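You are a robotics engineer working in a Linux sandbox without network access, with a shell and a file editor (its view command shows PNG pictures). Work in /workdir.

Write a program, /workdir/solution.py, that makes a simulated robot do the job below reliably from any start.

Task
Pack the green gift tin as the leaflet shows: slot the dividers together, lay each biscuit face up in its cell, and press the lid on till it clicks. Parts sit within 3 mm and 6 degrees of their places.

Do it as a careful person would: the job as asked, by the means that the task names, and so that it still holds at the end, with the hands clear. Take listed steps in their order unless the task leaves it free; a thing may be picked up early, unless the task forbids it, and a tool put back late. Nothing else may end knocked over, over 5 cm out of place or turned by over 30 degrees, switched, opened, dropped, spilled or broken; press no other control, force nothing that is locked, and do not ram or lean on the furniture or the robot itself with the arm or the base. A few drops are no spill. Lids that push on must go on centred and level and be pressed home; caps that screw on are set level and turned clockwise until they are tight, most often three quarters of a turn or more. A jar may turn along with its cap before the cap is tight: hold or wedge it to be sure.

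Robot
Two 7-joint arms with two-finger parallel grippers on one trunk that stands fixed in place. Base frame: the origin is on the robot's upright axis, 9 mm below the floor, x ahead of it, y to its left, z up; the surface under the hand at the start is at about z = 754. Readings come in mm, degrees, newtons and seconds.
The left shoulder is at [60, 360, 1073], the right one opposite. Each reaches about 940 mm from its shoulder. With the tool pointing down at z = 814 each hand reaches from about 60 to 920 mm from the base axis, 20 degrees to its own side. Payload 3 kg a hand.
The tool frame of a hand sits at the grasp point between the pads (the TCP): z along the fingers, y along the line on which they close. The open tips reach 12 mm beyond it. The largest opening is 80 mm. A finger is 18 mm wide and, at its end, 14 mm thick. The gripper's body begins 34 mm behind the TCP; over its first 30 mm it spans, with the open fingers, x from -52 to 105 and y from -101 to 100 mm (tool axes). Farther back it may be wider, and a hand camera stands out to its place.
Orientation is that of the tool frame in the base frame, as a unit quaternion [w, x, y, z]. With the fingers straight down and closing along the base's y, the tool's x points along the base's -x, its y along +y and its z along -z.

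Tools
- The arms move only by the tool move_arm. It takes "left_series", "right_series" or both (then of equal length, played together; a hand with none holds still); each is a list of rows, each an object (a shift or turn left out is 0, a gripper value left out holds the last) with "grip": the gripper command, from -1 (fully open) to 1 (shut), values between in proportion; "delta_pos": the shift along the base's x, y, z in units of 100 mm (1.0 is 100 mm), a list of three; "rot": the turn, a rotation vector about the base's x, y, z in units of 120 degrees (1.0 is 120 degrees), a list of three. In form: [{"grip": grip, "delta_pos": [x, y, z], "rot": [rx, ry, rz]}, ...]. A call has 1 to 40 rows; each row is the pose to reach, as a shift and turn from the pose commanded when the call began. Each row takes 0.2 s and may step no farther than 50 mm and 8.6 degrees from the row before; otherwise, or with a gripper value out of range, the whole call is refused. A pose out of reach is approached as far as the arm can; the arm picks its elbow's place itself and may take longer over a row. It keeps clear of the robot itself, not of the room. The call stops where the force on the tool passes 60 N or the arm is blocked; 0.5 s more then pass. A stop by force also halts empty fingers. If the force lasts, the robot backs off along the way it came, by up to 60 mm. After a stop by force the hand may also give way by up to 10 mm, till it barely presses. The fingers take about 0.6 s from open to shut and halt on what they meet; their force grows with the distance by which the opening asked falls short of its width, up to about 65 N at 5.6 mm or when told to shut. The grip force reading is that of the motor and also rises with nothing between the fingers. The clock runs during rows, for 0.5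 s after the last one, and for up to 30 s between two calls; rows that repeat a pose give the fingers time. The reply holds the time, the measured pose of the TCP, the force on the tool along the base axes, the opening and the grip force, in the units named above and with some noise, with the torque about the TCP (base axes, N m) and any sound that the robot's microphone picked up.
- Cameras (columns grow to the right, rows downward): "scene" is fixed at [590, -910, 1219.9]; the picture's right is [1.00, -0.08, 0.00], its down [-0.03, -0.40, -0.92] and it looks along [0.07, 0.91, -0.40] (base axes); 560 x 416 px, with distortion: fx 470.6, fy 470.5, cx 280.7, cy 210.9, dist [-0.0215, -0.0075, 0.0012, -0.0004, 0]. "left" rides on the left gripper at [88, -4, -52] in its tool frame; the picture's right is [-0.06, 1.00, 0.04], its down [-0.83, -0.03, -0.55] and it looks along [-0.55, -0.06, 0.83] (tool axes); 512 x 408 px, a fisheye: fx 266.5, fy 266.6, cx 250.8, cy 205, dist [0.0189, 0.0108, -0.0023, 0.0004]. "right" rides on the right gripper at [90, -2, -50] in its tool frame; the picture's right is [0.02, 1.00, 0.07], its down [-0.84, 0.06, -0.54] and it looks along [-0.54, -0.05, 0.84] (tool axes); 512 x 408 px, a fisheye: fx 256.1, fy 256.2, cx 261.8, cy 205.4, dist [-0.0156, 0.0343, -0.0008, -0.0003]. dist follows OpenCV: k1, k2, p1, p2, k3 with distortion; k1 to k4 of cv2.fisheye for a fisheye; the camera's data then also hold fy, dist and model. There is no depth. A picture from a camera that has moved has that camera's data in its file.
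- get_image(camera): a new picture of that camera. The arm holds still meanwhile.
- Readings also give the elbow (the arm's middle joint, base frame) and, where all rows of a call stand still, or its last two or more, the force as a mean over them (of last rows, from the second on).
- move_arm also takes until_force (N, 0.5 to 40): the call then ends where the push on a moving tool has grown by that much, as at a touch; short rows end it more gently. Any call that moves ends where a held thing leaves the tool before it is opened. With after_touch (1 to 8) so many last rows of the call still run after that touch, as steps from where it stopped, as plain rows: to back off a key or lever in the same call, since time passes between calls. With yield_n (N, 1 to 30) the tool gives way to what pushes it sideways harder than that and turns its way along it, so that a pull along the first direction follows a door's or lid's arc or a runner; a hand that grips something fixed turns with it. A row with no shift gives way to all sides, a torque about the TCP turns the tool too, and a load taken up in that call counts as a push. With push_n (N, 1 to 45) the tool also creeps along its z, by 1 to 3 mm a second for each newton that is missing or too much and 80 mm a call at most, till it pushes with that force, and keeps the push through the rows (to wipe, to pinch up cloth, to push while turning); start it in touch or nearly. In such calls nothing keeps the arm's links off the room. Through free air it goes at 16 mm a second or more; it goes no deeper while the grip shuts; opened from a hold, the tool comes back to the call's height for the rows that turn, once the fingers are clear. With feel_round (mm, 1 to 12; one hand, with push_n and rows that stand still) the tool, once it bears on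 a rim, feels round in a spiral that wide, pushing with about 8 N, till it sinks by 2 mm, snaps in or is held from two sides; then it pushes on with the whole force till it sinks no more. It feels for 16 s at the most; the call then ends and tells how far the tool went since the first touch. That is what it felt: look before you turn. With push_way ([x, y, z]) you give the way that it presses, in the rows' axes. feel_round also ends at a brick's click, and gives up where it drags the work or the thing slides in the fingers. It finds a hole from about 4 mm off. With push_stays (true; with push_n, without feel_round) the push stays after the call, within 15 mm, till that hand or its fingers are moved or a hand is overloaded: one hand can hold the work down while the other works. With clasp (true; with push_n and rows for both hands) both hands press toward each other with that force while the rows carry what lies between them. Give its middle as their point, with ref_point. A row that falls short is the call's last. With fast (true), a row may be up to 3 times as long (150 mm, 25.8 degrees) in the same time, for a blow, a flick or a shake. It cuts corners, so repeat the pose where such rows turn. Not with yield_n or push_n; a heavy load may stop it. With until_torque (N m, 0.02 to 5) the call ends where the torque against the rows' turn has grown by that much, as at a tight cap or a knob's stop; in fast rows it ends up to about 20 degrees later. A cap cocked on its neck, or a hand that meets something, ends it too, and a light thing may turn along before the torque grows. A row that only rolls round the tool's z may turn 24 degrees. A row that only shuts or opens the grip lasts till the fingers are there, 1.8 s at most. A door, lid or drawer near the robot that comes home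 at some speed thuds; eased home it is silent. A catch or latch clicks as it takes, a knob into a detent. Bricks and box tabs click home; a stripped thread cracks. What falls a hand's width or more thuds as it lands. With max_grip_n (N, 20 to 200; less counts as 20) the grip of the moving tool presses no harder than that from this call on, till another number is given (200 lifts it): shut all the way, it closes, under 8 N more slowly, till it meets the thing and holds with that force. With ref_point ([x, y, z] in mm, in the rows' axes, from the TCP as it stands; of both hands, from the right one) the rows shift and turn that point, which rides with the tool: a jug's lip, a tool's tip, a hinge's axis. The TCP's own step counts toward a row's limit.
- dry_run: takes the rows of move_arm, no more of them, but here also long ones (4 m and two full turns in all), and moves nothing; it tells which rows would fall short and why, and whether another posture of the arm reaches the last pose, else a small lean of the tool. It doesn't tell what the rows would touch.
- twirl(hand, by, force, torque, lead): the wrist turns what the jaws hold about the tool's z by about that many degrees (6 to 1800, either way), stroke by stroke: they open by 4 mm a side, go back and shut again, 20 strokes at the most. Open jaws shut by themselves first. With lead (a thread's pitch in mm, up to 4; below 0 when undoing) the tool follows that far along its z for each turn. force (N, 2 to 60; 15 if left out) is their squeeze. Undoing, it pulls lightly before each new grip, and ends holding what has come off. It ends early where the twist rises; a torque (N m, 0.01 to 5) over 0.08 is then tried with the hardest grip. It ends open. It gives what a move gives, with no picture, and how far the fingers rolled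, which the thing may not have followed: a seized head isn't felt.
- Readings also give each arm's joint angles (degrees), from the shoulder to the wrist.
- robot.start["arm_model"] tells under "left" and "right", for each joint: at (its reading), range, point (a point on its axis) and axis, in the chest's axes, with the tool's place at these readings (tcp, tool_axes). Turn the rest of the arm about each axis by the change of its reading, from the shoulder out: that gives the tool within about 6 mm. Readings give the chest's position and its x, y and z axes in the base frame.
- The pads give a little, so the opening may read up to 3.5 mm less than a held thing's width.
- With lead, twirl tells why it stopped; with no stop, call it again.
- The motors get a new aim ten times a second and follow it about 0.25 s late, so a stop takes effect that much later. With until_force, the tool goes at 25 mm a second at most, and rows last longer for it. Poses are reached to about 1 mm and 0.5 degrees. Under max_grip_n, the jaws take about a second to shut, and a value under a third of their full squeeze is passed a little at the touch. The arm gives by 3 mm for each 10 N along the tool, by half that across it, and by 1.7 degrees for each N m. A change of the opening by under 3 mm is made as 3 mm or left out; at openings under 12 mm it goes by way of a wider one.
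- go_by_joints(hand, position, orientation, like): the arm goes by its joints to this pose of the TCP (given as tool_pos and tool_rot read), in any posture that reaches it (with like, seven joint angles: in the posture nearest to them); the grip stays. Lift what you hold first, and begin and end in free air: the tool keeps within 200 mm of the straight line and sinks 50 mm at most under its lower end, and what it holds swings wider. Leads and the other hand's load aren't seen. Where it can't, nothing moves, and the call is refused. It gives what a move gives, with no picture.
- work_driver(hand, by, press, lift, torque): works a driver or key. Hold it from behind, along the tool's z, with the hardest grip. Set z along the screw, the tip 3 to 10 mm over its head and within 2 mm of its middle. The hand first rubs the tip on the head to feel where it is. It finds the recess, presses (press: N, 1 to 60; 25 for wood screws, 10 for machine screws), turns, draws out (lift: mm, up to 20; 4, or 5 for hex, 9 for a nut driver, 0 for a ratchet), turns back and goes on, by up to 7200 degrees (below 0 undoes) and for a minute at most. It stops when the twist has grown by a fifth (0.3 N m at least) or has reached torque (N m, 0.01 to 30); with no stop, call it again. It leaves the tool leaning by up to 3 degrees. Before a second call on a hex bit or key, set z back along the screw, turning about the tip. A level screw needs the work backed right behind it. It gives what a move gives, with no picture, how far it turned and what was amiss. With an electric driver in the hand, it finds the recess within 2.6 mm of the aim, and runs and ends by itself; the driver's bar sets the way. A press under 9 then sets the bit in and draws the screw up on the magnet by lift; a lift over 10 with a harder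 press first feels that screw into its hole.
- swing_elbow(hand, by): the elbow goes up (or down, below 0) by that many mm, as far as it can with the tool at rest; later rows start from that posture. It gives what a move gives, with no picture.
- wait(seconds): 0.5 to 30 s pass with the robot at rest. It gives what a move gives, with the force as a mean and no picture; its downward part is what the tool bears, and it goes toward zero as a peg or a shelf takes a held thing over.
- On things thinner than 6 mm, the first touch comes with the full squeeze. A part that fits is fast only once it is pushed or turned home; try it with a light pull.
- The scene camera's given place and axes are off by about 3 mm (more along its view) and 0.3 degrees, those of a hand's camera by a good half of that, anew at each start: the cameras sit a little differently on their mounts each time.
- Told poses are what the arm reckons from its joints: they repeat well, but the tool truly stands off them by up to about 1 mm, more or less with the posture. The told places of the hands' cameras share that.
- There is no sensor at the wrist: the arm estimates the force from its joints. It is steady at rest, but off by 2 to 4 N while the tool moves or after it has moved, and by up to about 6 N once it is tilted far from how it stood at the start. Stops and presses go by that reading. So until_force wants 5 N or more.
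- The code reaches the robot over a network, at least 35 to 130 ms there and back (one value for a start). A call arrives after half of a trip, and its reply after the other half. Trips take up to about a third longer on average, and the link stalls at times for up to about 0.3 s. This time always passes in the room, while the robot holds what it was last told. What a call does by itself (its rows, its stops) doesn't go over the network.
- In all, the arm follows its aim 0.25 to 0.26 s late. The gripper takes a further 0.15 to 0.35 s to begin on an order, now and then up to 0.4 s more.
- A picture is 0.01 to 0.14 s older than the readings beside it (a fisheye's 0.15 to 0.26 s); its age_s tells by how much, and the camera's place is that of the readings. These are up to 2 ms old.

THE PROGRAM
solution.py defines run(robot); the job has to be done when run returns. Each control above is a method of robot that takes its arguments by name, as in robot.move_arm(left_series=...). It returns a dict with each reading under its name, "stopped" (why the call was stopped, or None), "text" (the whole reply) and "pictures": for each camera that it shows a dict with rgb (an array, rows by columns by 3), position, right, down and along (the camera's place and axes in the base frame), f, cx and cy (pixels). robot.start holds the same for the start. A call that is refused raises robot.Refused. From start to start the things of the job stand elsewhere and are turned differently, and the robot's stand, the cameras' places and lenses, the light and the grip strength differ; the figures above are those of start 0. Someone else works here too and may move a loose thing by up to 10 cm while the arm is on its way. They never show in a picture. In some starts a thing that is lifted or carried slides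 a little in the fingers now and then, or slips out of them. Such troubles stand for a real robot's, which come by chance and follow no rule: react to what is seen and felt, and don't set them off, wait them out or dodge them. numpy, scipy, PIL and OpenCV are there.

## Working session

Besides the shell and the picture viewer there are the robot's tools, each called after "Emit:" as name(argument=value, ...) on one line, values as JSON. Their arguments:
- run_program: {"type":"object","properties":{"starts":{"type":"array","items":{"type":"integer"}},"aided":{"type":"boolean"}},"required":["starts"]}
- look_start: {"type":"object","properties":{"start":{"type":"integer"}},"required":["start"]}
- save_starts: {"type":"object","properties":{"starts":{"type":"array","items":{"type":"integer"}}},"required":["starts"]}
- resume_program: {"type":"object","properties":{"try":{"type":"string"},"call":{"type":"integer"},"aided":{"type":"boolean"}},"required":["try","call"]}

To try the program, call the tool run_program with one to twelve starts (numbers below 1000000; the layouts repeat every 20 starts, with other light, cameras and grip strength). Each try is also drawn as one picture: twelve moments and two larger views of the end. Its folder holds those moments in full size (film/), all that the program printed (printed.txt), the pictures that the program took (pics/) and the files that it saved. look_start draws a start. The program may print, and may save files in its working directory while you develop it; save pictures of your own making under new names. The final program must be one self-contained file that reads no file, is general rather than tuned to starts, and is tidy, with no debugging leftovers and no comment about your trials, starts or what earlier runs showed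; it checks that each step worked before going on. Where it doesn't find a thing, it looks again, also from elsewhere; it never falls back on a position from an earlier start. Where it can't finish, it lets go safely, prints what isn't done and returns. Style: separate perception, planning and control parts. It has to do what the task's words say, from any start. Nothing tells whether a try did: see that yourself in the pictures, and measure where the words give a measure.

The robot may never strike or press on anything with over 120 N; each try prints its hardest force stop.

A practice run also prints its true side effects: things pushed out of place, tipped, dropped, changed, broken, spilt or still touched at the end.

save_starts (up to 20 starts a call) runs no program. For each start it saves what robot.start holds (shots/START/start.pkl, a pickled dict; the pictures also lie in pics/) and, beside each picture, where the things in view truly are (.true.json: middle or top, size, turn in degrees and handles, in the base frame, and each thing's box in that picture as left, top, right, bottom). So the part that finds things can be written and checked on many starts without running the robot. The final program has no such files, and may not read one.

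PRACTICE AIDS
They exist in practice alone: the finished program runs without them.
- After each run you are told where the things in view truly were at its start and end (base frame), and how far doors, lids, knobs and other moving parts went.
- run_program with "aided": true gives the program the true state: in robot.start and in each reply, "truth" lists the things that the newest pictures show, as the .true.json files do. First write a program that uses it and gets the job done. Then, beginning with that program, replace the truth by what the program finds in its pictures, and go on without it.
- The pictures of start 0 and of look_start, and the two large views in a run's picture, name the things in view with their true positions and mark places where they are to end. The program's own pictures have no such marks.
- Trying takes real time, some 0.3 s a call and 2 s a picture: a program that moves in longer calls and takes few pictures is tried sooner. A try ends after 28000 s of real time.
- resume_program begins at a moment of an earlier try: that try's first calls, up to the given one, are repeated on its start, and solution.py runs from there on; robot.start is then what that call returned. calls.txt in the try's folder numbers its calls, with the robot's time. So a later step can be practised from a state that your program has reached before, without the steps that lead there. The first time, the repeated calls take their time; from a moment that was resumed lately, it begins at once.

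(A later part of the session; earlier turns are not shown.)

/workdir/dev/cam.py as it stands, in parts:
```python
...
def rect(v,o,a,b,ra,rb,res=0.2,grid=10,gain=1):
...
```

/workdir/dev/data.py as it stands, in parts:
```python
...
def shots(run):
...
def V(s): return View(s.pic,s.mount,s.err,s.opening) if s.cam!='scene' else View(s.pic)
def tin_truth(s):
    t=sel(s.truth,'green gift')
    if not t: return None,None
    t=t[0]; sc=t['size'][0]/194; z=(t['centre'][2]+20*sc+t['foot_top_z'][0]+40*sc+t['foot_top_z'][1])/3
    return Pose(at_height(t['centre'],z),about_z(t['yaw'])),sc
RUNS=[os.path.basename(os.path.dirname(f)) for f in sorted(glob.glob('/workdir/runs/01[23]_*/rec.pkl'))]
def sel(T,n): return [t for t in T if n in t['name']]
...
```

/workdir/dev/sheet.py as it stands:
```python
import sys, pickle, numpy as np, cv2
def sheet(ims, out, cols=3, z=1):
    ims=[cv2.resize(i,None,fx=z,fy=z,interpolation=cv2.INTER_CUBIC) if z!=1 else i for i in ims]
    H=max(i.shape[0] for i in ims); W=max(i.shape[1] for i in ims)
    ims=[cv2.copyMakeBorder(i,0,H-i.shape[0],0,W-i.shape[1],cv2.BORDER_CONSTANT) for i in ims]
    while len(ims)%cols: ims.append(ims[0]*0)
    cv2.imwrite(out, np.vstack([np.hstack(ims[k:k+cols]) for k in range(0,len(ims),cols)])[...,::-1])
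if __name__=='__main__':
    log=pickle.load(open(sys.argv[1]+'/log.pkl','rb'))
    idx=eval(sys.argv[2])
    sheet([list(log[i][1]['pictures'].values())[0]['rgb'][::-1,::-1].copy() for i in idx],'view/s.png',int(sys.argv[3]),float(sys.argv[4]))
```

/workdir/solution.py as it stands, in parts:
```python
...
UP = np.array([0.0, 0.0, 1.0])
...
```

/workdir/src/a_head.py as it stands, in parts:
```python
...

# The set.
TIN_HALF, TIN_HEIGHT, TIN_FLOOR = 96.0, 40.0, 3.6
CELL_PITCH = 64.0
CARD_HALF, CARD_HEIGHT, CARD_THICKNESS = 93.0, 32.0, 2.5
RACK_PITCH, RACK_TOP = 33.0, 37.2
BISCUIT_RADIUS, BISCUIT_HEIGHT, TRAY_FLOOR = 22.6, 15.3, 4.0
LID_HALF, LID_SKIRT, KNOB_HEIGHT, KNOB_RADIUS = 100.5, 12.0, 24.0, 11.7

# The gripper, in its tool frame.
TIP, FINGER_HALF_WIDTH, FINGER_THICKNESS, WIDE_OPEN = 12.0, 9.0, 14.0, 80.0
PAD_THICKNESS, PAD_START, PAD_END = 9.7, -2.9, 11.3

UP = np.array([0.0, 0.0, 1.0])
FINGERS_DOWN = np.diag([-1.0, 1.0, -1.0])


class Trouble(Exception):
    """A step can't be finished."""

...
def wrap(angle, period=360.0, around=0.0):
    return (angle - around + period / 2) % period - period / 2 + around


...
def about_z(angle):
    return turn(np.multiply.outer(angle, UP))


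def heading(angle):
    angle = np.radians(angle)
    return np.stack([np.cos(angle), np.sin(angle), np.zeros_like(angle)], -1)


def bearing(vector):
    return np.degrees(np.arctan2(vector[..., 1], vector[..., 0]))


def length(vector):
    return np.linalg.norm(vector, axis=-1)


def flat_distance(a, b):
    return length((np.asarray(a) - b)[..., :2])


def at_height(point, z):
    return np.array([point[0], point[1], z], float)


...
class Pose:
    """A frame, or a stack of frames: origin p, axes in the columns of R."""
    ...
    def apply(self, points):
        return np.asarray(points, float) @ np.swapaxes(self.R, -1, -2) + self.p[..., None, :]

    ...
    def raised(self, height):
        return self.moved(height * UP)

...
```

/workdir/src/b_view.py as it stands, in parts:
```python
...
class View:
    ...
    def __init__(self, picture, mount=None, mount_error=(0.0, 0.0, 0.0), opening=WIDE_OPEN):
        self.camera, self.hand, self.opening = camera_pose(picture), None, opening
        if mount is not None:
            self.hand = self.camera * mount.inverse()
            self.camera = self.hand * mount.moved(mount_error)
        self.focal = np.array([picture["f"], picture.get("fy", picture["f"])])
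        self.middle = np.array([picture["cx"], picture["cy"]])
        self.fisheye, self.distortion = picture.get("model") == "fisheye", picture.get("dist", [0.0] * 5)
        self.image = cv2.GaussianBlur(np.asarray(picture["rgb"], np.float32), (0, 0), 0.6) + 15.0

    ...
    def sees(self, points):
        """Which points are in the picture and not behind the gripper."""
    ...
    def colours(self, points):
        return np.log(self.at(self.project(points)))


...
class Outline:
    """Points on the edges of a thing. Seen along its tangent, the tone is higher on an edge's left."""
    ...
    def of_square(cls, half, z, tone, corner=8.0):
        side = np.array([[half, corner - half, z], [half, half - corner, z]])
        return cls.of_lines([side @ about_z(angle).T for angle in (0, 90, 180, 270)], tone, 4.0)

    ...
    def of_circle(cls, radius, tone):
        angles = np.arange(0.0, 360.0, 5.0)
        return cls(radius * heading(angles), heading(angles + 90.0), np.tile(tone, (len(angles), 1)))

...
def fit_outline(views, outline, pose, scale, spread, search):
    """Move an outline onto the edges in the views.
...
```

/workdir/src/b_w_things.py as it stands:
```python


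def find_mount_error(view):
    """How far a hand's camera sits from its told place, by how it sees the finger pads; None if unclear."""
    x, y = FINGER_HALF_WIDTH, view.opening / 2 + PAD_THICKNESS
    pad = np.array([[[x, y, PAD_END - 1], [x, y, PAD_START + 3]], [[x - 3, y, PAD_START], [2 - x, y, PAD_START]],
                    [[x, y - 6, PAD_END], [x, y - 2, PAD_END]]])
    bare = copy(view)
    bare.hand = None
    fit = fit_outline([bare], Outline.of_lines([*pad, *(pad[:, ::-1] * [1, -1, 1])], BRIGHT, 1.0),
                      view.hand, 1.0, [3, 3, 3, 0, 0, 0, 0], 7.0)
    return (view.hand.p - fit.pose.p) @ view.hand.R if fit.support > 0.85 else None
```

```bash
cd /workdir && cat > /tmp/t.py <<'E'
exec(open('/workdir/dev/data.py').read())
A={}
for run in RUNS:
    S=shots(run); sc=[tin_truth(s)[1] for s in S if s.tag=='tin'][0]
    for s in S:
        if s.cam!='scene' and s.tag in('survey','b_hover','b_grip'):
            v=V(s)
            for t in sel(s.truth,'biscuit'):
                k=t['name'][:4]; p=np.array(t['centre']); p[2]=(t['foot_top_z'][1]+p[2]+t['size'][2]/2)/2
                r=p-v.camera.p; Ry=about_z(bearing(r)); el=np.degrees(np.arctan2(-r[2],length(r[:2])))
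                if k=='rasp' or length(r)>(450 if s.tag=='survey' else 170) or el<15: continue
                o=Outline.of_circle(22,-RED if k=='choc' else BLUE)
                f=fit_outline([v],o,Pose(p,np.eye(3)),sc,[5,5,0,0,0,0,5],5)
                if f.support<.4 or f.seen.mean()<.6: continue
                A.setdefault((k,s.tag=='survey',round(el/15)*15),[]).append([*((f.pose.p-p)@Ry)[:2],22*f.scale/sc,f.support,-r[2]])
for k,a in sorted(A.items()): print(k,len(a),np.median(a,0),np.std(a,0))
E
time python /tmp/t.py
```

```text
('apri', False, 15) 18 [-4.63  0.08 21.22  0.98 52.1 ] [1.58 0.7  0.36 0.1  3.96]
('apri', False, 30) 35 [-3.01  0.28 21.2   0.94 60.32] [ 1.03  0.66  0.33  0.13 16.35]
('apri', False, 45) 94 [-1.44  0.22 21.63  1.   98.68] [1.21 0.66 0.2  0.03 8.49]
('apri', False, 60) 16 [-0.89 -0.02 21.5   0.92 90.12] [ 0.96  0.76  0.31  0.13 29.43]
('apri', False, 75) 24 [-0.33  0.2  21.47  0.89 98.97] [ 0.75  0.58  0.25  0.1  24.73]
('apri', False, 90) 5 [-0.03  0.33 21.64  0.88 99.17] [ 0.44  0.59  0.18  0.14 19.41]
('apri', True, 60) 12 [ -1.2   -0.56  21.89   1.   386.58] [1.26 1.21 0.12 0.01 6.81]
('apri', True, 75) 39 [ -0.95  -0.57  21.76   1.   394.22] [1.64 1.35 0.12 0.   6.41]
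('apri', True, 90) 7 [ -0.88   1.24  21.73   1.   394.22] [1.57 1.18 0.08 0.   6.35]
('choc', False, 15) 4 [-3.65  0.99 21.95  0.87 51.11] [2.91 3.55 3.05 0.22 5.63]
('choc', False, 30) 11 [-3.38  0.18 21.36  0.9  58.85] [ 1.06  0.86  0.18  0.09 13.2 ]
('choc', False, 45) 64 [-1.66  0.2  21.56  0.97 99.79] [1.   0.66 0.17 0.07 7.56]
('choc', False, 60) 11 [ -1.18   0.01  21.6    0.92 104.16] [ 0.83  0.54  0.27  0.09 17.64]
('choc', False, 75) 2 [ -1.6    0.03  21.57   0.99 120.93] [ 0.2   0.17  0.15  0.01 16.81]
('choc', True, 60) 16 [ -1.14  -1.07  21.02   1.   391.96] [1.28 1.85 0.21 0.   6.82]
('choc', True, 75) 43 [ -1.    -0.28  21.12   1.   393.22] [1.75 1.39 0.2  0.05 6.87]
('choc', True, 90) 7 [ -0.18  -1.85  21.21   1.   390.75] [0.67 1.29 0.17 0.   7.43]
real	0m11.575s
user	0m11.437s
sys	0m0.332s
```

```bash
cd /workdir && cat > dev/bias.py <<'E'
exec(open('/workdir/dev/data.py').read())
o=Outline.of_square(95.5,0,np.array([.8,-.4,.6])); X=[];Y=[];G=[]
def skew(a): return np.array([[0,-a[2],a[1]],[a[2],0,-a[0]],[-a[1],a[0],0]])
for n,run in enumerate(RUNS):
    S=shots(run); sc=[tin_truth(s)[1] for s in S if s.tag=='tin'][0]
    for s in S:
        if s.cam=='scene': continue
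        v=V(s)
        def base(r): return np.hstack([v.hand.R,-skew(r)@v.camera.R*np.pi/180])
        if s.tag in('survey','tin','card_over','card_done','b_over','b_done'):
            T,_=tin_truth(s)
            if T is not None:
                f=fit_outline([v],o,T.raised(-3),sc,[5,5,5,0,0,3,0],3); r=T.p-v.camera.p; w=1/np.hypot(.5,length(r)/300)
                if f.support>.8 and f.seen.mean()>.7:
                    X+=list(w*np.hstack([base(r),r[:,None]/100,UP[:,None],np.zeros((3,1))])); Y+=list(w*(f.pose.p-T.p)); G+=[(n,s.cam=='left')]*3
        if s.tag in('survey','b_hover','b_grip'):
            for t in sel(s.truth,'biscuit'):
                k=t['name'][:4]; p=np.array(t['centre']); p[2]=(t['foot_top_z'][1]+p[2]+t['size'][2]/2)/2
                r=p-v.camera.p; el=np.degrees(np.arctan2(-r[2],length(r[:2])))
                if length(r)>(450 if s.tag=='survey' else 170) or el<25: continue
                f=fit_outline([v],Outline.of_circle(21.5,-RED if k=='choc' else BLUE),Pose(p,np.eye(3)),sc,[5,5,0,0,0,0,5],5)
                if f.support<.8 or f.seen.mean()<.8: continue
                a=heading(bearing(r)+90); N=np.array([a,np.cross(a,r)/length(r)]); w=1/np.hypot(.5,length(r)/300)
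                X+=list(w*N@np.hstack([base(r),np.zeros((3,2)),UP[:,None]])); Y+=list(w*N@(f.pose.p-p)); G+=[(n,s.cam=='left')]*2
X=np.array(X);Y=np.array(Y);G=np.array(G)
def solve(m): return least_squares(lambda b:X[m]@b-Y[m],np.zeros(9),loss='soft_l1').x
print('b xyz, rot xyz, tin size%, tin dz, biscuit dz'); b=solve(G[:,0]>=0); print(b,np.std(X@b-Y))
print(np.std([solve(G[:,0]!=n) for n in range(len(RUNS))],0)*np.sqrt(len(RUNS)))
R=[]
for g in np.unique(G,axis=0):
    m=(G==g).all(1)
    if m.sum()>60: c=np.linalg.lstsq(X[m,:6],(Y-X@b)[m],rcond=None)[0]; R.append([*c,np.std(X[m,:6]@c-(Y-X@b)[m])])
print('per camera',np.std(R,0),np.mean(R,0)[-1])
E
python dev/bias.py
```

```text
b xyz, rot xyz, tin size%, tin dz, biscuit dz
[ 0.24  0.31  0.49  0.2  -0.1  -0.03  0.35 -2.04 -0.7 ] 0.9841608080761995
[0.15 0.12 0.55 0.05 0.04 0.05 0.08 0.49 0.58]
per camera [0.52 0.46 0.45 0.2  0.18 0.18 0.19] 0.7331316465369396
```

```bash
cd /workdir && sed -i 's/self.middle = np.array(\[picture\["cx"\], picture\["cy"\]\])/& - 0.5/' src/b_view.py && python dev/bias.py && cat > /tmp/t2.py <<'E'
exec(open('/workdir/dev/data.py').read())
ims=[]
for run in RUNS[::2]:
    S=shots(run); 
    for s in S:
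        if s.tag=='survey' and s.cam=='left':
            v=V(s); g=np.stack([*np.meshgrid(np.arange(1000,330,-2.),np.arange(700,-330,-2.),indexing='ij')],-1); P=np.dstack([g,np.full(g.shape[:2],782.)])
            ims.append(np.clip((np.exp(v.colours(P))-15)*np.where(v.sees(P),1,.5)[...,None],0,255).astype(np.uint8))
sheet(ims,'view/s.png',3)
E
python /tmp/t2.py
```

```text
b xyz, rot xyz, tin size%, tin dz, biscuit dz
[ 0.32  0.15  0.61  0.1   0.   -0.03  0.32 -2.05 -0.73] 0.981848856475862
[0.15 0.12 0.56 0.05 0.04 0.05 0.08 0.5  0.59]
per camera [0.49 0.46 0.44 0.19 0.18 0.18 0.19] 0.7308642183602041
```

View /workdir/view/s.png

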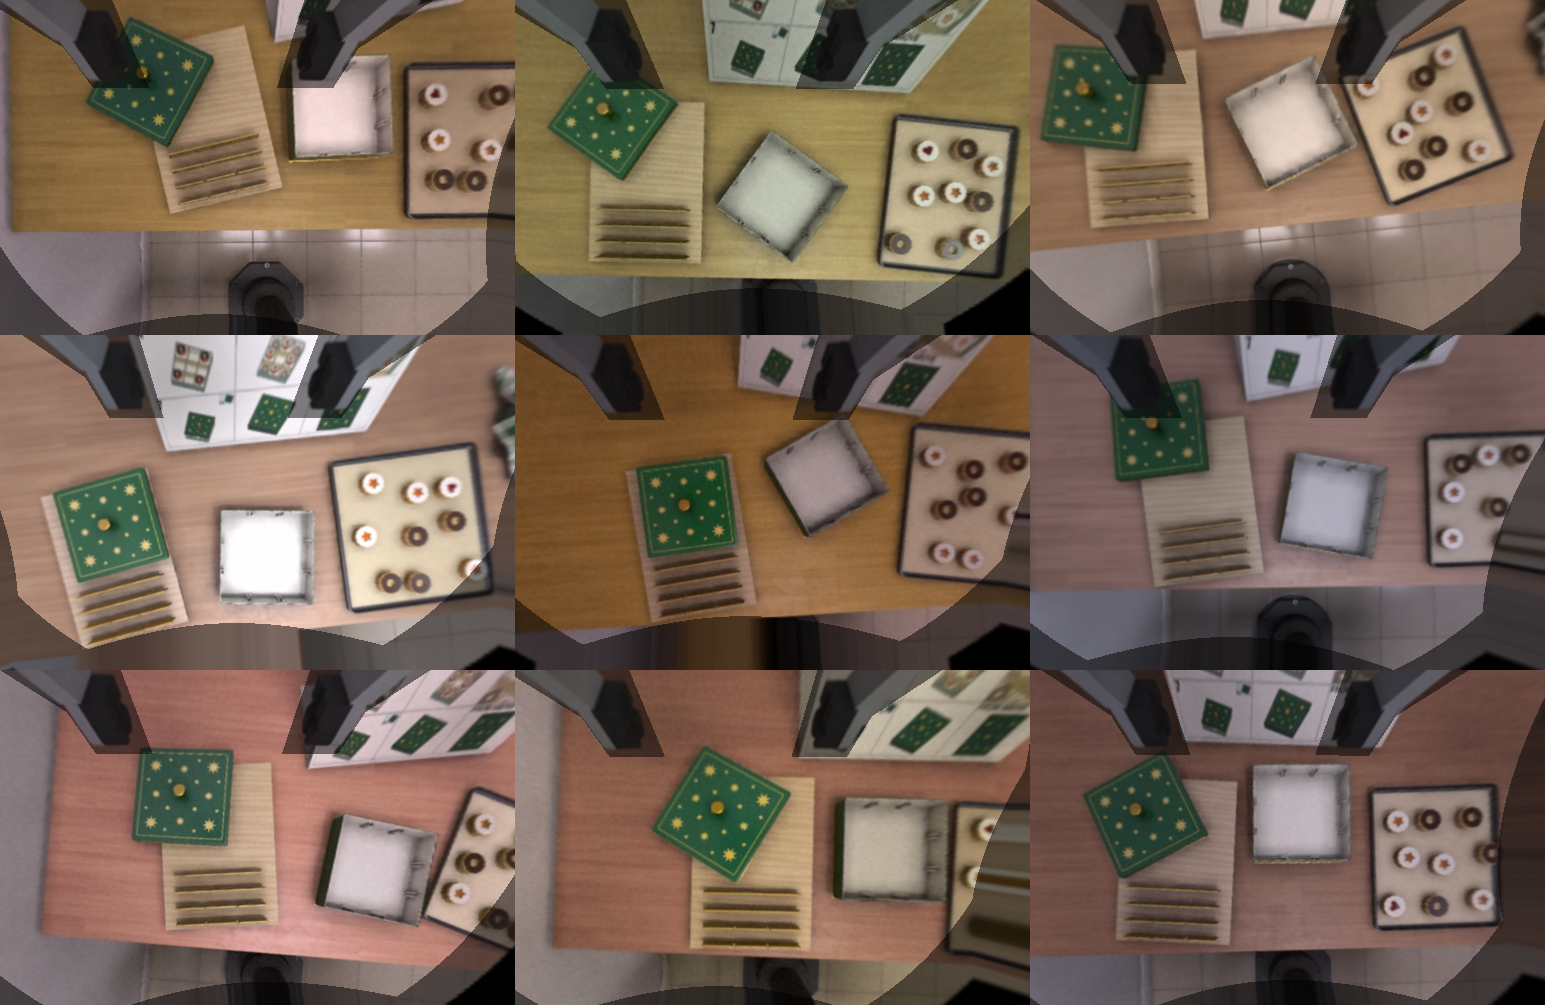

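```bash
cd /workdir && cat > /tmp/t2.py <<'E'
exec(open('/workdir/dev/data.py').read())
from cam import rect
ims=[]
def R(s,o,a,b,ra,rb,res):
    v=V(s); v.rgb=(255*(s.pic['rgb']/255.)**.7).astype(np.uint8); return rect(v,o,a,b,ra,rb,res,10)
for run in (RUNS[3],RUNS[10]):
    S=shots(run); sc=[tin_truth(s)[1] for s in S if s.tag=='tin'][0]
    for k in ('choc','apri','rasp'):
        for s in S:
            if s.tag=='b_hover':
                t=min(sel(s.truth,'biscuit'),key=lambda t:flat_distance(t['centre'],s.hand.p))
                if k in t['name']: break
        p=at_height(t['centre'],t['foot_top_z'][1]-1.3); ims.append(R(s,p,sc*heading(t['yaw']),-sc*heading(t['yaw']+90),(-30,30),(-30,30),.2))
    s=[s for s in S if s.tag=='lid_done'][0]; t=sel(s.truth,'lid')[0]; print(t)
    ims.append(R(s,at_height(t['centre'],t['foot_top_z'][0]+12*sc-1.3),sc*heading(t['yaw']),-sc*heading(t['yaw']+90),(50,110),(50,110),.2))
    ims.append(R(s,at_height(t['centre'],t['foot_top_z'][0]+12*sc-1.3),-sc*heading(t['yaw']),sc*heading(t['yaw']+90),(50,110),(50,110),.2))
sheet(ims,'view/s.png',5); top=cv2.imread('view/s.png'); ims=[]
for run in (RUNS[3],RUNS[8]):
    S=shots(run); sc=[tin_truth(s)[1] for s in S if s.tag=='tin'][0]
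    for s in [s for s in S if s.tag=='card_side'][1:3]:
        ray=s.hand.R@[-np.sin(np.radians(25)),0,np.cos(np.radians(25))]; t=min(sel(s.truth,'card div'),key=lambda t:flat_distance(t['centre'],V(s).camera.p+160*ray))
        ims.append(R(s,at_height(t['centre'],t['foot_top_z'][1]),sc*heading(t['yaw']),-sc*UP,(-105,105),(-20,40),.28))
sheet(ims,'view/s.png',2); b=cv2.imread('view/s.png'); cv2.imwrite('view/s.png',np.vstack([top,b[:,:1500]]))
E
python /tmp/t2.py
```

```text
{'name': 'gift tin lid', 'centre': [663.0, -51.0, 800.0], 'size': [203.0, 203.0, 36.0], 'yaw': -60.0, 'tilt': 0, 'foot_top_z': [782.0, 818.0], 'handles': [[663.0, -51.0, 811.0]]}
{'name': 'gift tin lid', 'centre': [658.0, 93.0, 789.0], 'size': [198.0, 198.0, 35.0], 'yaw': 170.0, 'tilt': 0, 'foot_top_z': [772.0, 807.0], 'handles': [[658.0, 93.0, 800.0]]}
```

View /workdir/view/s.png

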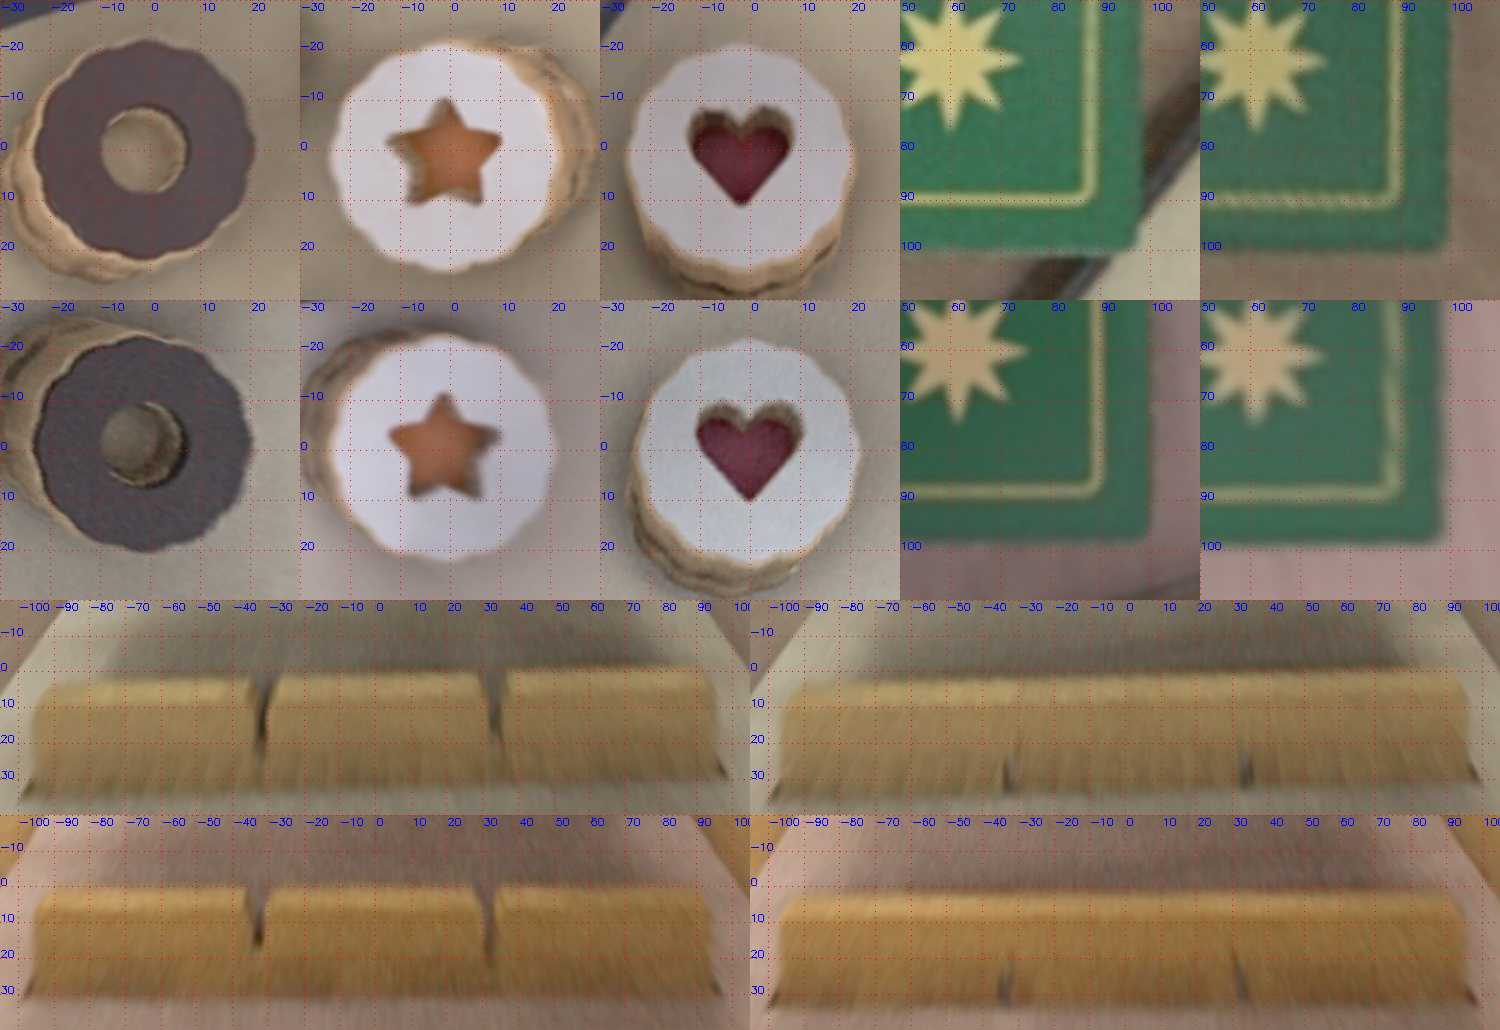

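```bash
cd /workdir && python - <<'E'
p='src/a_head.py'; s=open(p).read()
a=s.index('# The set.'); b=s.index('UP = np')
s=s[:a]+'''# The set.
TIN_HALF, TIN_HEIGHT, TIN_FLOOR = 95.3, 40.0, 3.8
CELL_PITCH = 64.0
CARD_HALF, CARD_HEIGHT, CARD_THICKNESS, RACK_TOP = 93.0, 32.0, 2.5, 37.2
BISCUIT_RADIUS, BISCUIT_HEIGHT, ICING_RADIUS = 22.7, 15.3, 21.6
TRAY_FLOOR, TRAY_RIM = 4.0, 12.0
LID_HALF, LID_LINE, LID_SKIRT, LID_SEAT, KNOB_HEIGHT, KNOB_RADIUS = 100.5, 88.7, 12.0, 2.0, 24.0, 11.4

# The leaflet: the biscuit for each cell, by the cell's steps from the middle of the tin.
CELLS = {(1, 1): "chocolate", (1, -1): "chocolate", (-1, 1): "chocolate", (-1, -1): "chocolate",
         (1, 0): "apricot", (0, 1): "apricot", (0, -1): "apricot", (-1, 0): "apricot", (0, 0): "raspberry"}
SYMMETRY = {"chocolate": 6.0, "apricot": 72.0, "raspberry": 360.0}

# The gripper, in its tool frame.
TIP, FINGER_HALF_WIDTH, FINGER_THICKNESS, WIDE_OPEN = 12.5, 9.0, 14.0, 80.0
PAD_FRONT, PAD_THICKNESS, PAD_START, PAD_END = 8.7, 9.7, -4.2, 10.0

'''+s[b:]
open(p,'w').write(s)
p='src/b_w_things.py'; s=open(p).read()
s=s.replace("x, y = FINGER_HALF_WIDTH, view","x, y = PAD_FRONT, view")
s+='''

def level_grid(middle, half, step, yaw=0.0):
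    """A level square of points round middle, whose first index runs along yaw."""
    offsets = np.arange(-half, half + step / 2, step)
    return middle + offsets[:, None, None] * heading(yaw) + offsets[:, None] * heading(yaw + 90.0)


def peaks_of(score, least, apart):
    return zip(*np.nonzero((score > least) & (score == ndimage.maximum_filter(score, apart))))


def distinct(candidates, apart):
    """The poses of (score, pose) pairs, the best first, without those near a better one."""
    kept = []
    for _, pose in sorted(candidates, key=lambda pair: -pair[0]):
        if all(flat_distance(pose.p, other.p) > apart for other in kept):
            kept.append(pose)
    return kept


def spot_squares(view, middle, tones, halves, step=3.0):
    """Rough poses of level squares at the height of middle, into which one of the tones rises."""
    candidates = []
    for yaw in np.arange(0.0, 90.0, 3.0):
        grid = level_grid(middle, 420.0, step, yaw)
        image, seen = view.colours(grid) @ np.transpose(tones), view.sees(grid)
        sides = []
        for axis in (0, 1):
            slope = ndimage.gaussian_filter(image, (1, 1, 0), order=(1 - axis, axis, 0))
            for sign in (1, -1):
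                evidence = np.tanh((sign * slope).max(-1).clip(0) ** 2 / 0.04 ** 2) * seen
                sides.append((ndimage.uniform_filter1d(evidence, int(1.8 * min(halves) / step) | 1, 1 - axis), sign, axis))
        for half in np.unique(np.round(np.array(halves) / step)).astype(int):
            around = np.array([np.roll(side, sign * half, axis) for side, sign, axis in sides])
            score = (around.mean(0) + around.min(0)) / 2
            candidates += [(score[at], Pose(grid[at], about_z(yaw))) for at in peaks_of(score, 0.25, 15)]
    return distinct(candidates, 20.0)[:4]


TIN_RIM = Outline.of_square(TIN_HALF, -1.4, np.array([0.8, -0.4, 0.6]))
LID_BORDER = Outline.of_square(LID_LINE + 1.3, 0.0, RED)
LID_INNER_BORDER = Outline.of_square(LID_LINE - 1.3, 0.0, -RED)


def spot_tin(view, middle, scales):
    """The tin's rough pose and scale, taking its rim to be at the height of middle; or None."""
    for pose in spot_squares(view, middle, [BLUE - RED, BLUE / 2], TIN_HALF * np.array(scales)):
        fit = max((fit_outline([view], TIN_RIM, pose, scale, [4, 4, 0, 0, 0, 2, 2], 6.0) for scale in scales),
                  key=lambda fit: fit.support)
        if fit.support > 0.55:
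            return fit
    return None


def fit_lid(views, pose, scale, search=12.0):
    fit = fit_outline(views, LID_BORDER, pose, scale, [8, 8, 10, 4, 4, 4, 0], search)
    fit = fit_outline(views, LID_BORDER + LID_INNER_BORDER, fit.pose, scale, [3, 3, 3, 3, 3, 3, 0], 1.5)
    return fit


def spot_lid(view, middle, scale):
    for pose in spot_squares(view, middle, [GREEN / 3], LID_HALF * scale * np.array([0.97, 1.0, 1.03, 1.06])):
        fit = fit_lid([view], pose, scale)
        if fit.support > 0.6:
            return fit
    return None


def spot_cards(view, middle, scale, half, step=2.0):
    """Rough poses of the top edges of upright cards, at the height of middle."""
    candidates, run = [], int(2 * CARD_HALF * scale / step) | 1
    for yaw in np.arange(0.0, 90.0, 2.0):
        grid = level_grid(middle, half, step, yaw)
        image, seen = ndimage.gaussian_filter(view.colours(grid) @ WARM, 0.7), view.sees(grid)
        for axis in (0, 1):
            ridge = image - np.maximum(np.roll(image, 6, 1 - axis), np.roll(image, -6, 1 - axis))
            evidence = (np.tanh(ridge.clip(0) / 0.15) + 0.2 * ridge.clip(0, 0.5)) * seen
            score = ndimage.uniform_filter1d(evidence, run, axis, mode="constant")
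            score -= 0.5 * np.maximum(*(np.roll(ndimage.uniform_filter1d(evidence, 9, axis), k * (run // 2 + 7), axis) for k in (1, -1)))
            candidates += [(score[at], Pose(grid[at], about_z(yaw + 90.0 * axis))) for at in peaks_of(score, 0.3, 9)]
    return [(max(s for s, q in candidates if q is p), p) for p in distinct(candidates, 20.0)]
'''
open(p,'w').write(s)
E
cat > dev/t_spot.py <<'E'
exec(open('/workdir/dev/data.py').read())
import time
for run in RUNS:
    S=shots(run); T,sc=[tin_truth(s) for s in S if s.tag=='tin'][0]; z0=T.p[2]-40*sc
    s=[s for s in S if s.tag=='survey'][0]; v=V(s); t=time.time()
    f=spot_tin(v,np.array([660,100,785.]),np.arange(.88,1.13,.04)); t1=time.time()
    o='tin '+('%s %.2f'%(np.round(f.pose.p-T.p)[:2],f.support) if f else 'NONE')
    f=spot_lid(v,np.array([700,350,z0+22]),sc); l=sel(s.truth,'lid')[0]; t2=time.time()
    o+=' lid '+('%s %.2f %d/%d'%(np.round(f.pose.p-l['handles'][0]),f.support,f.pose.lean,l['tilt']) if f else 'NONE')
    C=spot_cards(v,np.array([580,330,z0+37*sc]),sc,330); ct=np.array([t['centre'] for t in sel(s.truth,'card div')])
    o+=' cards '+' '.join('%.2f:%d'%(k,flat_distance(ct,p.p).min()) for k,p in C[:6])
    print(run[-3:],o,'%.1f %.1f %.1f'%(t1-t,t2-t1,time.time()-t2))
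E
python dev/t_spot.py
```

```text
100 tin [ 44. 266.] 0.58 lid [ -0.  -1. -14.] 1.00 5/5 cards 1.01:3 0.97:2 0.88:236 0.88:3 0.76:222 0.75:1 1.7 0.9 1.7
101 tin [ 64. 260.] 1.00 lid [ -0.   1. -14.] 1.00 0/0 cards 1.00:4 0.97:3 0.94:156 0.91:2 0.84:1 0.69:25 1.6 0.9 1.7
102 tin [0. 2.] 0.76 lid [ -2.  -1. -14.] 0.99 4/5 cards 1.01:5 0.96:8 0.95:5 0.86:5 0.72:35 0.71:23 1.7 0.9 1.5
103 tin [-0. -4.] 0.97 lid [ -2.  -1. -12.] 1.00 4/5 cards 0.94:186 0.89:2 0.87:1 0.83:2 0.77:0 0.66:179 1.6 0.8 1.4
104 tin [-1.  0.] 0.98 lid [ -3. -10. -12.] 0.65 10/5 cards 0.94:2 0.86:3 0.80:4 0.71:1 0.69:22 0.63:29 1.6 0.9 1.4
105 tin [-1. -0.] 0.93 lid [ -5.  -3. -12.] 1.00 6/5 cards 0.96:3 0.90:3 0.80:3 0.71:19 0.70:1 0.70:22 1.6 0.9 1.4
107 tin [9. 7.] 0.81 lid [ -0.  -2. -14.] 1.00 0/0 cards 1.08:8 1.05:6 1.02:3 0.99:7 0.82:17 0.81:18 1.9 0.9 1.6
108 tin [ 37. 432.] 0.96 lid [ -2.  -0. -13.] 1.00 4/4 cards 1.01:4 0.99:1 0.95:2 0.88:2 0.69:27 0.68:26 1.7 0.9 1.4
109 tin [-69. 264.] 0.92 lid [ -1.  -1. -13.] 0.98 0/0 cards 1.00:7 0.98:5 0.94:2 0.73:11 0.70:18 0.69:20 1.8 0.9 1.5
110 tin [  7. 309.] 0.84 lid [ -2.  -2. -13.] 1.00 6/6 cards 0.95:4 0.90:3 0.88:247 0.85:2 0.79:3 0.63:21 1.8 0.9 1.5
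111 tin [5. 5.] 0.67 lid [ -4.  -2. -14.] 0.80 5/4 cards 0.81:2 0.80:2 0.76:2 0.73:3 0.57:26 0.56:180 1.5 0.8 1.3
112 tin [-4.  1.] 0.98 lid [ -0.  -1. -11.] 0.97 0/0 cards 1.06:4 1.01:7 1.00:5 0.79:23 0.76:28 0.75:23 1.8 0.9 1.6
113 tin [-1.  7.] 0.77 lid [ -2.  -2. -15.] 1.00 5/5 cards 0.96:4 0.90:2 0.84:6 0.81:0 0.72:218 0.60:178 1.6 0.9 1.4
114 tin [-2.  0.] 0.96 lid [ -2.   1. -16.] 1.00 0/0 cards 1.01:3 0.99:3 0.97:246 0.97:1 0.93:3 0.72:28 1.7 0.9 1.7
115 tin [-1. -9.] 0.73 lid [ -2.  -1. -16.] 0.97 6/6 cards 1.07:2 1.06:1 1.02:0 1.01:1 0.89:22 0.88:182 1.8 0.9 1.7
116 tin [-2.  6.] 0.88 lid [ -3.  -0. -15.] 0.98 5/4 cards 0.98:6 0.97:5 0.90:2 0.83:5 0.67:16 0.64:22 1.8 0.9 1.5
117 tin [ 2. -3.] 0.80 lid [ -2.  -2. -13.] 1.00 5/5 cards 1.02:4 1.00:4 0.97:2 0.94:3 0.72:19 0.72:32 2.2 1.0 1.7
119 tin [  6. 312.] 0.74 lid [ -3.  -0. -12.] 0.95 5/6 cards 0.96:3 0.89:3 0.85:1 0.84:1 0.66:160 0.62:39 2.0 1.0 1.8
```

```bash
cd /workdir && python - <<'E'
p='src/b_w_things.py'; s=open(p).read()
s=s.replace("""        fit = max((fit_outline([view], TIN_RIM""","""        if np.median(view.colours(level_grid(pose.p, 60.0, 5.0)) @ GREEN) > 0.25:
            continue
        fit = max((fit_outline([view], TIN_RIM""")
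s=s[:s.index('def spot_cards')]
s+='''def spot_cards(view, middle, scale, half, step=2.0):
    """Rough poses of the top edges of upright cards, at the height of middle."""
    candidates, run = [], int(2 * CARD_HALF * scale / step) | 1
    for yaw in np.arange(0.0, 90.0, 2.0):
        grid = level_grid(middle, half, step, yaw)
        image, seen = ndimage.gaussian_filter(view.colours(grid) @ WARM, 0.7), view.sees(grid)
        for axis in (0, 1):
            ridge = image - np.maximum(np.roll(image, 6, 1 - axis), np.roll(image, -6, 1 - axis))
            stripe = ndimage.uniform_filter1d(np.tanh(ridge.clip(0) / 0.15) * seen, run, axis, mode="constant")
            beyond = [np.roll(ndimage.uniform_filter1d(image, 5, axis), k * (run // 2 + 3), axis) for k in (1, -1)]
            ends = ndimage.uniform_filter1d(image, run, axis) - np.maximum(*beyond)
            score = stripe * np.tanh(ends / 0.25)
            candidates += [(score[at], Pose(grid[at], about_z(yaw + 90.0 * axis))) for at in peaks_of(score, 0.15, 9)]
    return [(max(s for s, q in candidates if q is p), p) for p in distinct(candidates, 22.0)]


def motif_points(kind, count=60):
    """The edge of the window in a biscuit's face, anticlockwise, upright along y."""
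    angles = np.arange(count) * 360.0 / count + 180.0 / count
    if kind == "chocolate":
        return 8.6 * heading(angles)
    if kind == "apricot":
        off_point = np.radians(np.abs(wrap(angles - 90.0, 72.0)))
        return (5.9 / np.cos(off_point - np.radians(61.0)))[:, None] * heading(angles)
    radii = np.interp(np.abs(wrap(angles - 90.0)), [0, 12, 25, 42, 60, 75, 90, 110, 135, 160, 180],
                      [6.0, 9.0, 10.9, 11.9, 11.6, 10.6, 9.0, 7.6, 7.2, 8.1, 10.4])
    return radii[:, None] * heading(angles)


def face_outline(kind):
    tone = 0.4 * BLUE - RED if kind == "chocolate" else BLUE
    window = motif_points(kind)
    tangents = np.roll(window, -1, 0) - np.roll(window, 1, 0)
    return Outline.of_circle(ICING_RADIUS, tone) + Outline(window, tangents / length(tangents)[:, None],
                                                           np.tile(-tone, (len(window), 1)))


@dataclass
class Biscuit:
    kind: str
    pose: Pose


def read_face(view, pose, scale):
    """The kind of the biscuit whose face is about at pose, and the face turned to its motif."""
    window = motif_points("chocolate")
    radii = np.arange(1.0, 19.0)
    colours = view.colours(pose.apply(scale * radii[:, None, None] * window / length(window)[:, None]))
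    colours -= np.median(colours[radii > 13.5], (0, 1))
    red, green, blue = np.median(colours[radii < 5.5], (0, 1))
    if blue > -0.3 and red + blue > -0.3:
        return Biscuit("chocolate", pose)
    kind = "apricot" if green - blue > -0.15 * blue else "raspberry"
    opening = np.clip(colours[radii < 14.5, :, 2] / (0.5 * blue), 0, 1).sum(0)
    shape = length(motif_points(kind))
    harmonics = np.fft.rfft(opening) * np.conj(np.fft.rfft(shape)) * (np.arange(len(shape) // 2 + 1) > 1)
    return Biscuit(kind, Pose(pose.p, pose.R @ about_z(float(np.argmax(np.fft.irfft(harmonics, 360))))))


def fit_biscuit(views, pose, scale, spread, search):
    """The biscuit that lies face up near pose, or None. spread: how far off it may be sideways, in height and tilt."""
    aside, height, tilt = spread
    biscuit = read_face(views[-1], pose, scale)
    disc = Outline.of_circle(ICING_RADIUS, face_outline(biscuit.kind).tones[0])
    fit = fit_outline(views, disc, pose, scale, [aside, aside, height, tilt, tilt, 0, 0], search)
    biscuit = read_face(views[-1], fit.pose, scale)
    fit = fit_outline(views, face_outline(biscuit.kind), biscuit.pose, scale, [1, 1, min(height, 3), tilt, tilt, 5, 0], 1.5)
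    return Biscuit(biscuit.kind, fit.pose), fit


def spot_biscuits(view, middle, scale, half, step=1.5):
    """The biscuits whose faces are at about the height of middle."""
    grid = level_grid(middle, half, step)
    image = ndimage.gaussian_filter(view.colours(grid), (1.2, 1.2, 0))

    def ring(radius):
        shifts = np.round(radius * scale / step * heading(np.arange(0.0, 360.0, 30.0))).astype(int)
        return np.array([np.roll(image, shift[:2], (0, 1)) for shift in shifts])

    icing = ring(16.0)
    colour = icing.mean(0)
    score = (np.minimum(length(image - colour), 1.5 * np.sort(length(ring(28.0) - colour), 0)[2:8].mean(0))
             - 1.5 * length(icing - colour).mean(0)) * view.sees(grid)
    places = distinct([(score[at], Pose(grid[at], np.eye(3))) for at in peaks_of(score, 0.03, 9)], 25.0)
    return [(*fit_biscuit([view], pose, scale, (4, 0, 0), 4.0), score.ravel()[length(grid-pose.p).argmin()]) for pose in places[:25]]
'''
open(p,'w').write(s)
E
cat > dev/t_spot.py <<'E'
exec(open('/workdir/dev/data.py').read())
import time
for run in RUNS:
    S=shots(run); T,sc=[tin_truth(s) for s in S if s.tag=='tin'][0]; z0=T.p[2]-40*sc
    s=[s for s in S if s.tag=='survey'][0]; v=V(s); t=time.time()
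    f=spot_tin(v,np.array([660,100,785.]),np.arange(.88,1.13,.04)); t1=time.time()
    o='tin '+('%d %.2f'%(flat_distance(f.pose.p,T.p),f.support) if f else 'NONE')
    C=spot_cards(v,np.array([580,330,z0+37*sc]),sc,330); ct=np.array([t['centre'] for t in sel(s.truth,'card div')])
    o+=' cards '+' '.join('%.2f:%d'%(k,flat_distance(ct,p.p).min()) for k,p in C[2:5])
    s=[s for s in S if s.tag=='survey'][1]; v=V(s); B=spot_biscuits(v,np.array([660,-240,z0+19.3*sc]),sc,330); tb=sel(s.truth,'biscuit'); good=[];bad=[(0,0)]
    for b,f,k in B:
        t=min(tb,key=lambda t:flat_distance(t['centre'],b.pose.p)); d=flat_distance(t['centre'],b.pose.p)
        if d<8:
            good.append((f.support,k,-d,-abs(wrap(b.pose.yaw-t['yaw'],SYMMETRY[b.kind]))*(b.kind[0]!='c')))
            if b.kind not in t['name']: o+=' WRONG '+b.kind+t['name'][:4]
        else: bad.append((f.support,k))
    print(run[-3:],o,'| B',len(good),np.min(good,0),np.max(bad,0))
E
python dev/t_spot.py
```

```text
100 tin 269 0.58 cards 0.69:231 0.57:1 0.40:2 | B 9 [ 0.97  0.87 -1.76 -0.7 ] [0.55 0.55]
101 tin 6 0.90 cards 0.61:2 0.61:154 0.50:3 | B 9 [ 0.95  0.29 -1.18 -0.74] [0.77 0.54]
102 tin 1 0.76 cards 0.68:5 0.52:5 0.34:230 | B 9 [ 0.88  0.25 -2.44 -0.61] [0.48 0.41]
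103 tin 3 0.97 cards 0.50:3 0.47:3 0.41:1 | B 9 [ 0.99  0.46 -4.67 -1.33] [0.52 0.31]
104 tin 1 0.98 cards 0.44:2 0.31:3 0.28:20 | B 9 [ 0.9   0.4  -3.66 -0.95] [0.43 0.45]
105 tin 1 0.93 cards 0.49:2 0.43:168 0.42:192 | B 9 [ 0.98  0.78 -4.23 -1.12] [0.59 0.44]
107 tin 11 0.81 cards 0.84:8 0.75:7 0.46:29 | B 9 [ 0.92  0.22 -3.11 -0.97] [0.65 0.47]
108 tin 3 0.86 cards 0.64:2 0.51:3 0.51:195 | B 9 [ 0.89  0.24 -2.48 -1.91] [0.88 0.54]
109 tin 5 0.84 cards 0.67:2 0.62:4 0.40:115 | B 9 [ 0.98  0.58 -0.84 -0.92] [0.57 0.54]
110 tin NONE cards 0.51:247 0.50:2 0.41:1 | B 9 [ 0.99  0.52 -2.24 -0.74] [0.44 0.61]
111 tin 7 0.67 cards 0.40:1 0.38:1 0.31:194 | B 9 [ 0.97  0.88 -1.99 -0.69] [0.55 0.49]
112 tin 3 0.98 cards 0.74:5 0.62:5 0.40:47 | B 9 [ 1.    0.57 -2.8  -2.15] [0.7  0.44]
113 tin 6 0.77 cards 0.56:2 0.44:2 0.43:178 | B 9 [ 0.92  0.31 -3.17 -0.96] [0.7  0.34]
114 tin 1 0.96 cards 0.70:1 0.64:2 0.38:135 | B 9 [ 0.94  0.44 -2.46 -0.77] [0.69 0.55]
115 tin 8 0.73 cards 0.85:1 0.80:0 0.67:181 | B 9 [ 0.88  0.36 -2.15 -1.33] [0.82 0.46]
116 tin 6 0.88 cards 0.54:2 0.45:3 0.26:60 | B 9 [ 0.95  0.5  -0.8  -0.7 ] [0.71 0.57]
117 tin 3 0.80 cards 0.73:3 0.63:3 0.45:160 | B 9 [ 0.92  0.35 -1.87 -0.22] [0.79 0.57]
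119 tin 9 0.68 cards 0.52:1 0.51:3 0.46:160 | B 9 [ 0.98  0.41 -1.29 -1.1 ] [0.51 0.33]
```

```bash
cd /workdir && cat > /tmp/t2.py <<'E'
exec(open('/workdir/dev/data.py').read())
ims=[]
for run in [r for r in RUNS if r[-3:] in('100','103','105','110')]:
    S=shots(run); T,sc=[tin_truth(s) for s in S if s.tag=='tin'][0]; z0=T.p[2]-40*sc
    s=[s for s in S if s.tag=='survey'][0]; v=V(s); mid=np.array([640,150,z0+37*sc])
    C=spot_cards(v,np.array([580,330,z0+37*sc]),sc,330)
    g=level_grid(mid,280,1.5)[::-1,::-1]; c=v.colours(g); im=np.clip(np.exp(c)-15,0,255).astype(np.uint8).copy(); w=c@WARM; w=np.clip((w-np.median(w))*250+128,0,255).astype(np.uint8)
    for k,p in C[:7]:
        a,b=[tuple(int(x) for x in ((280-(q-mid)[:2])/1.5)[::-1]) for q in p.apply([[93*sc,0,0],[-93*sc,0,0]])]; cv2.circle(im,a,2,(0,0,255),-1); cv2.circle(im,b,2,(0,0,255),-1); cv2.putText(im,'%.2f'%k,a,0,.35,(0,0,255))
    ims+=[im,np.dstack([w]*3)]
sheet(ims,'view/s.png',4)
E
python /tmp/t2.py
```

```text
(no output)
```

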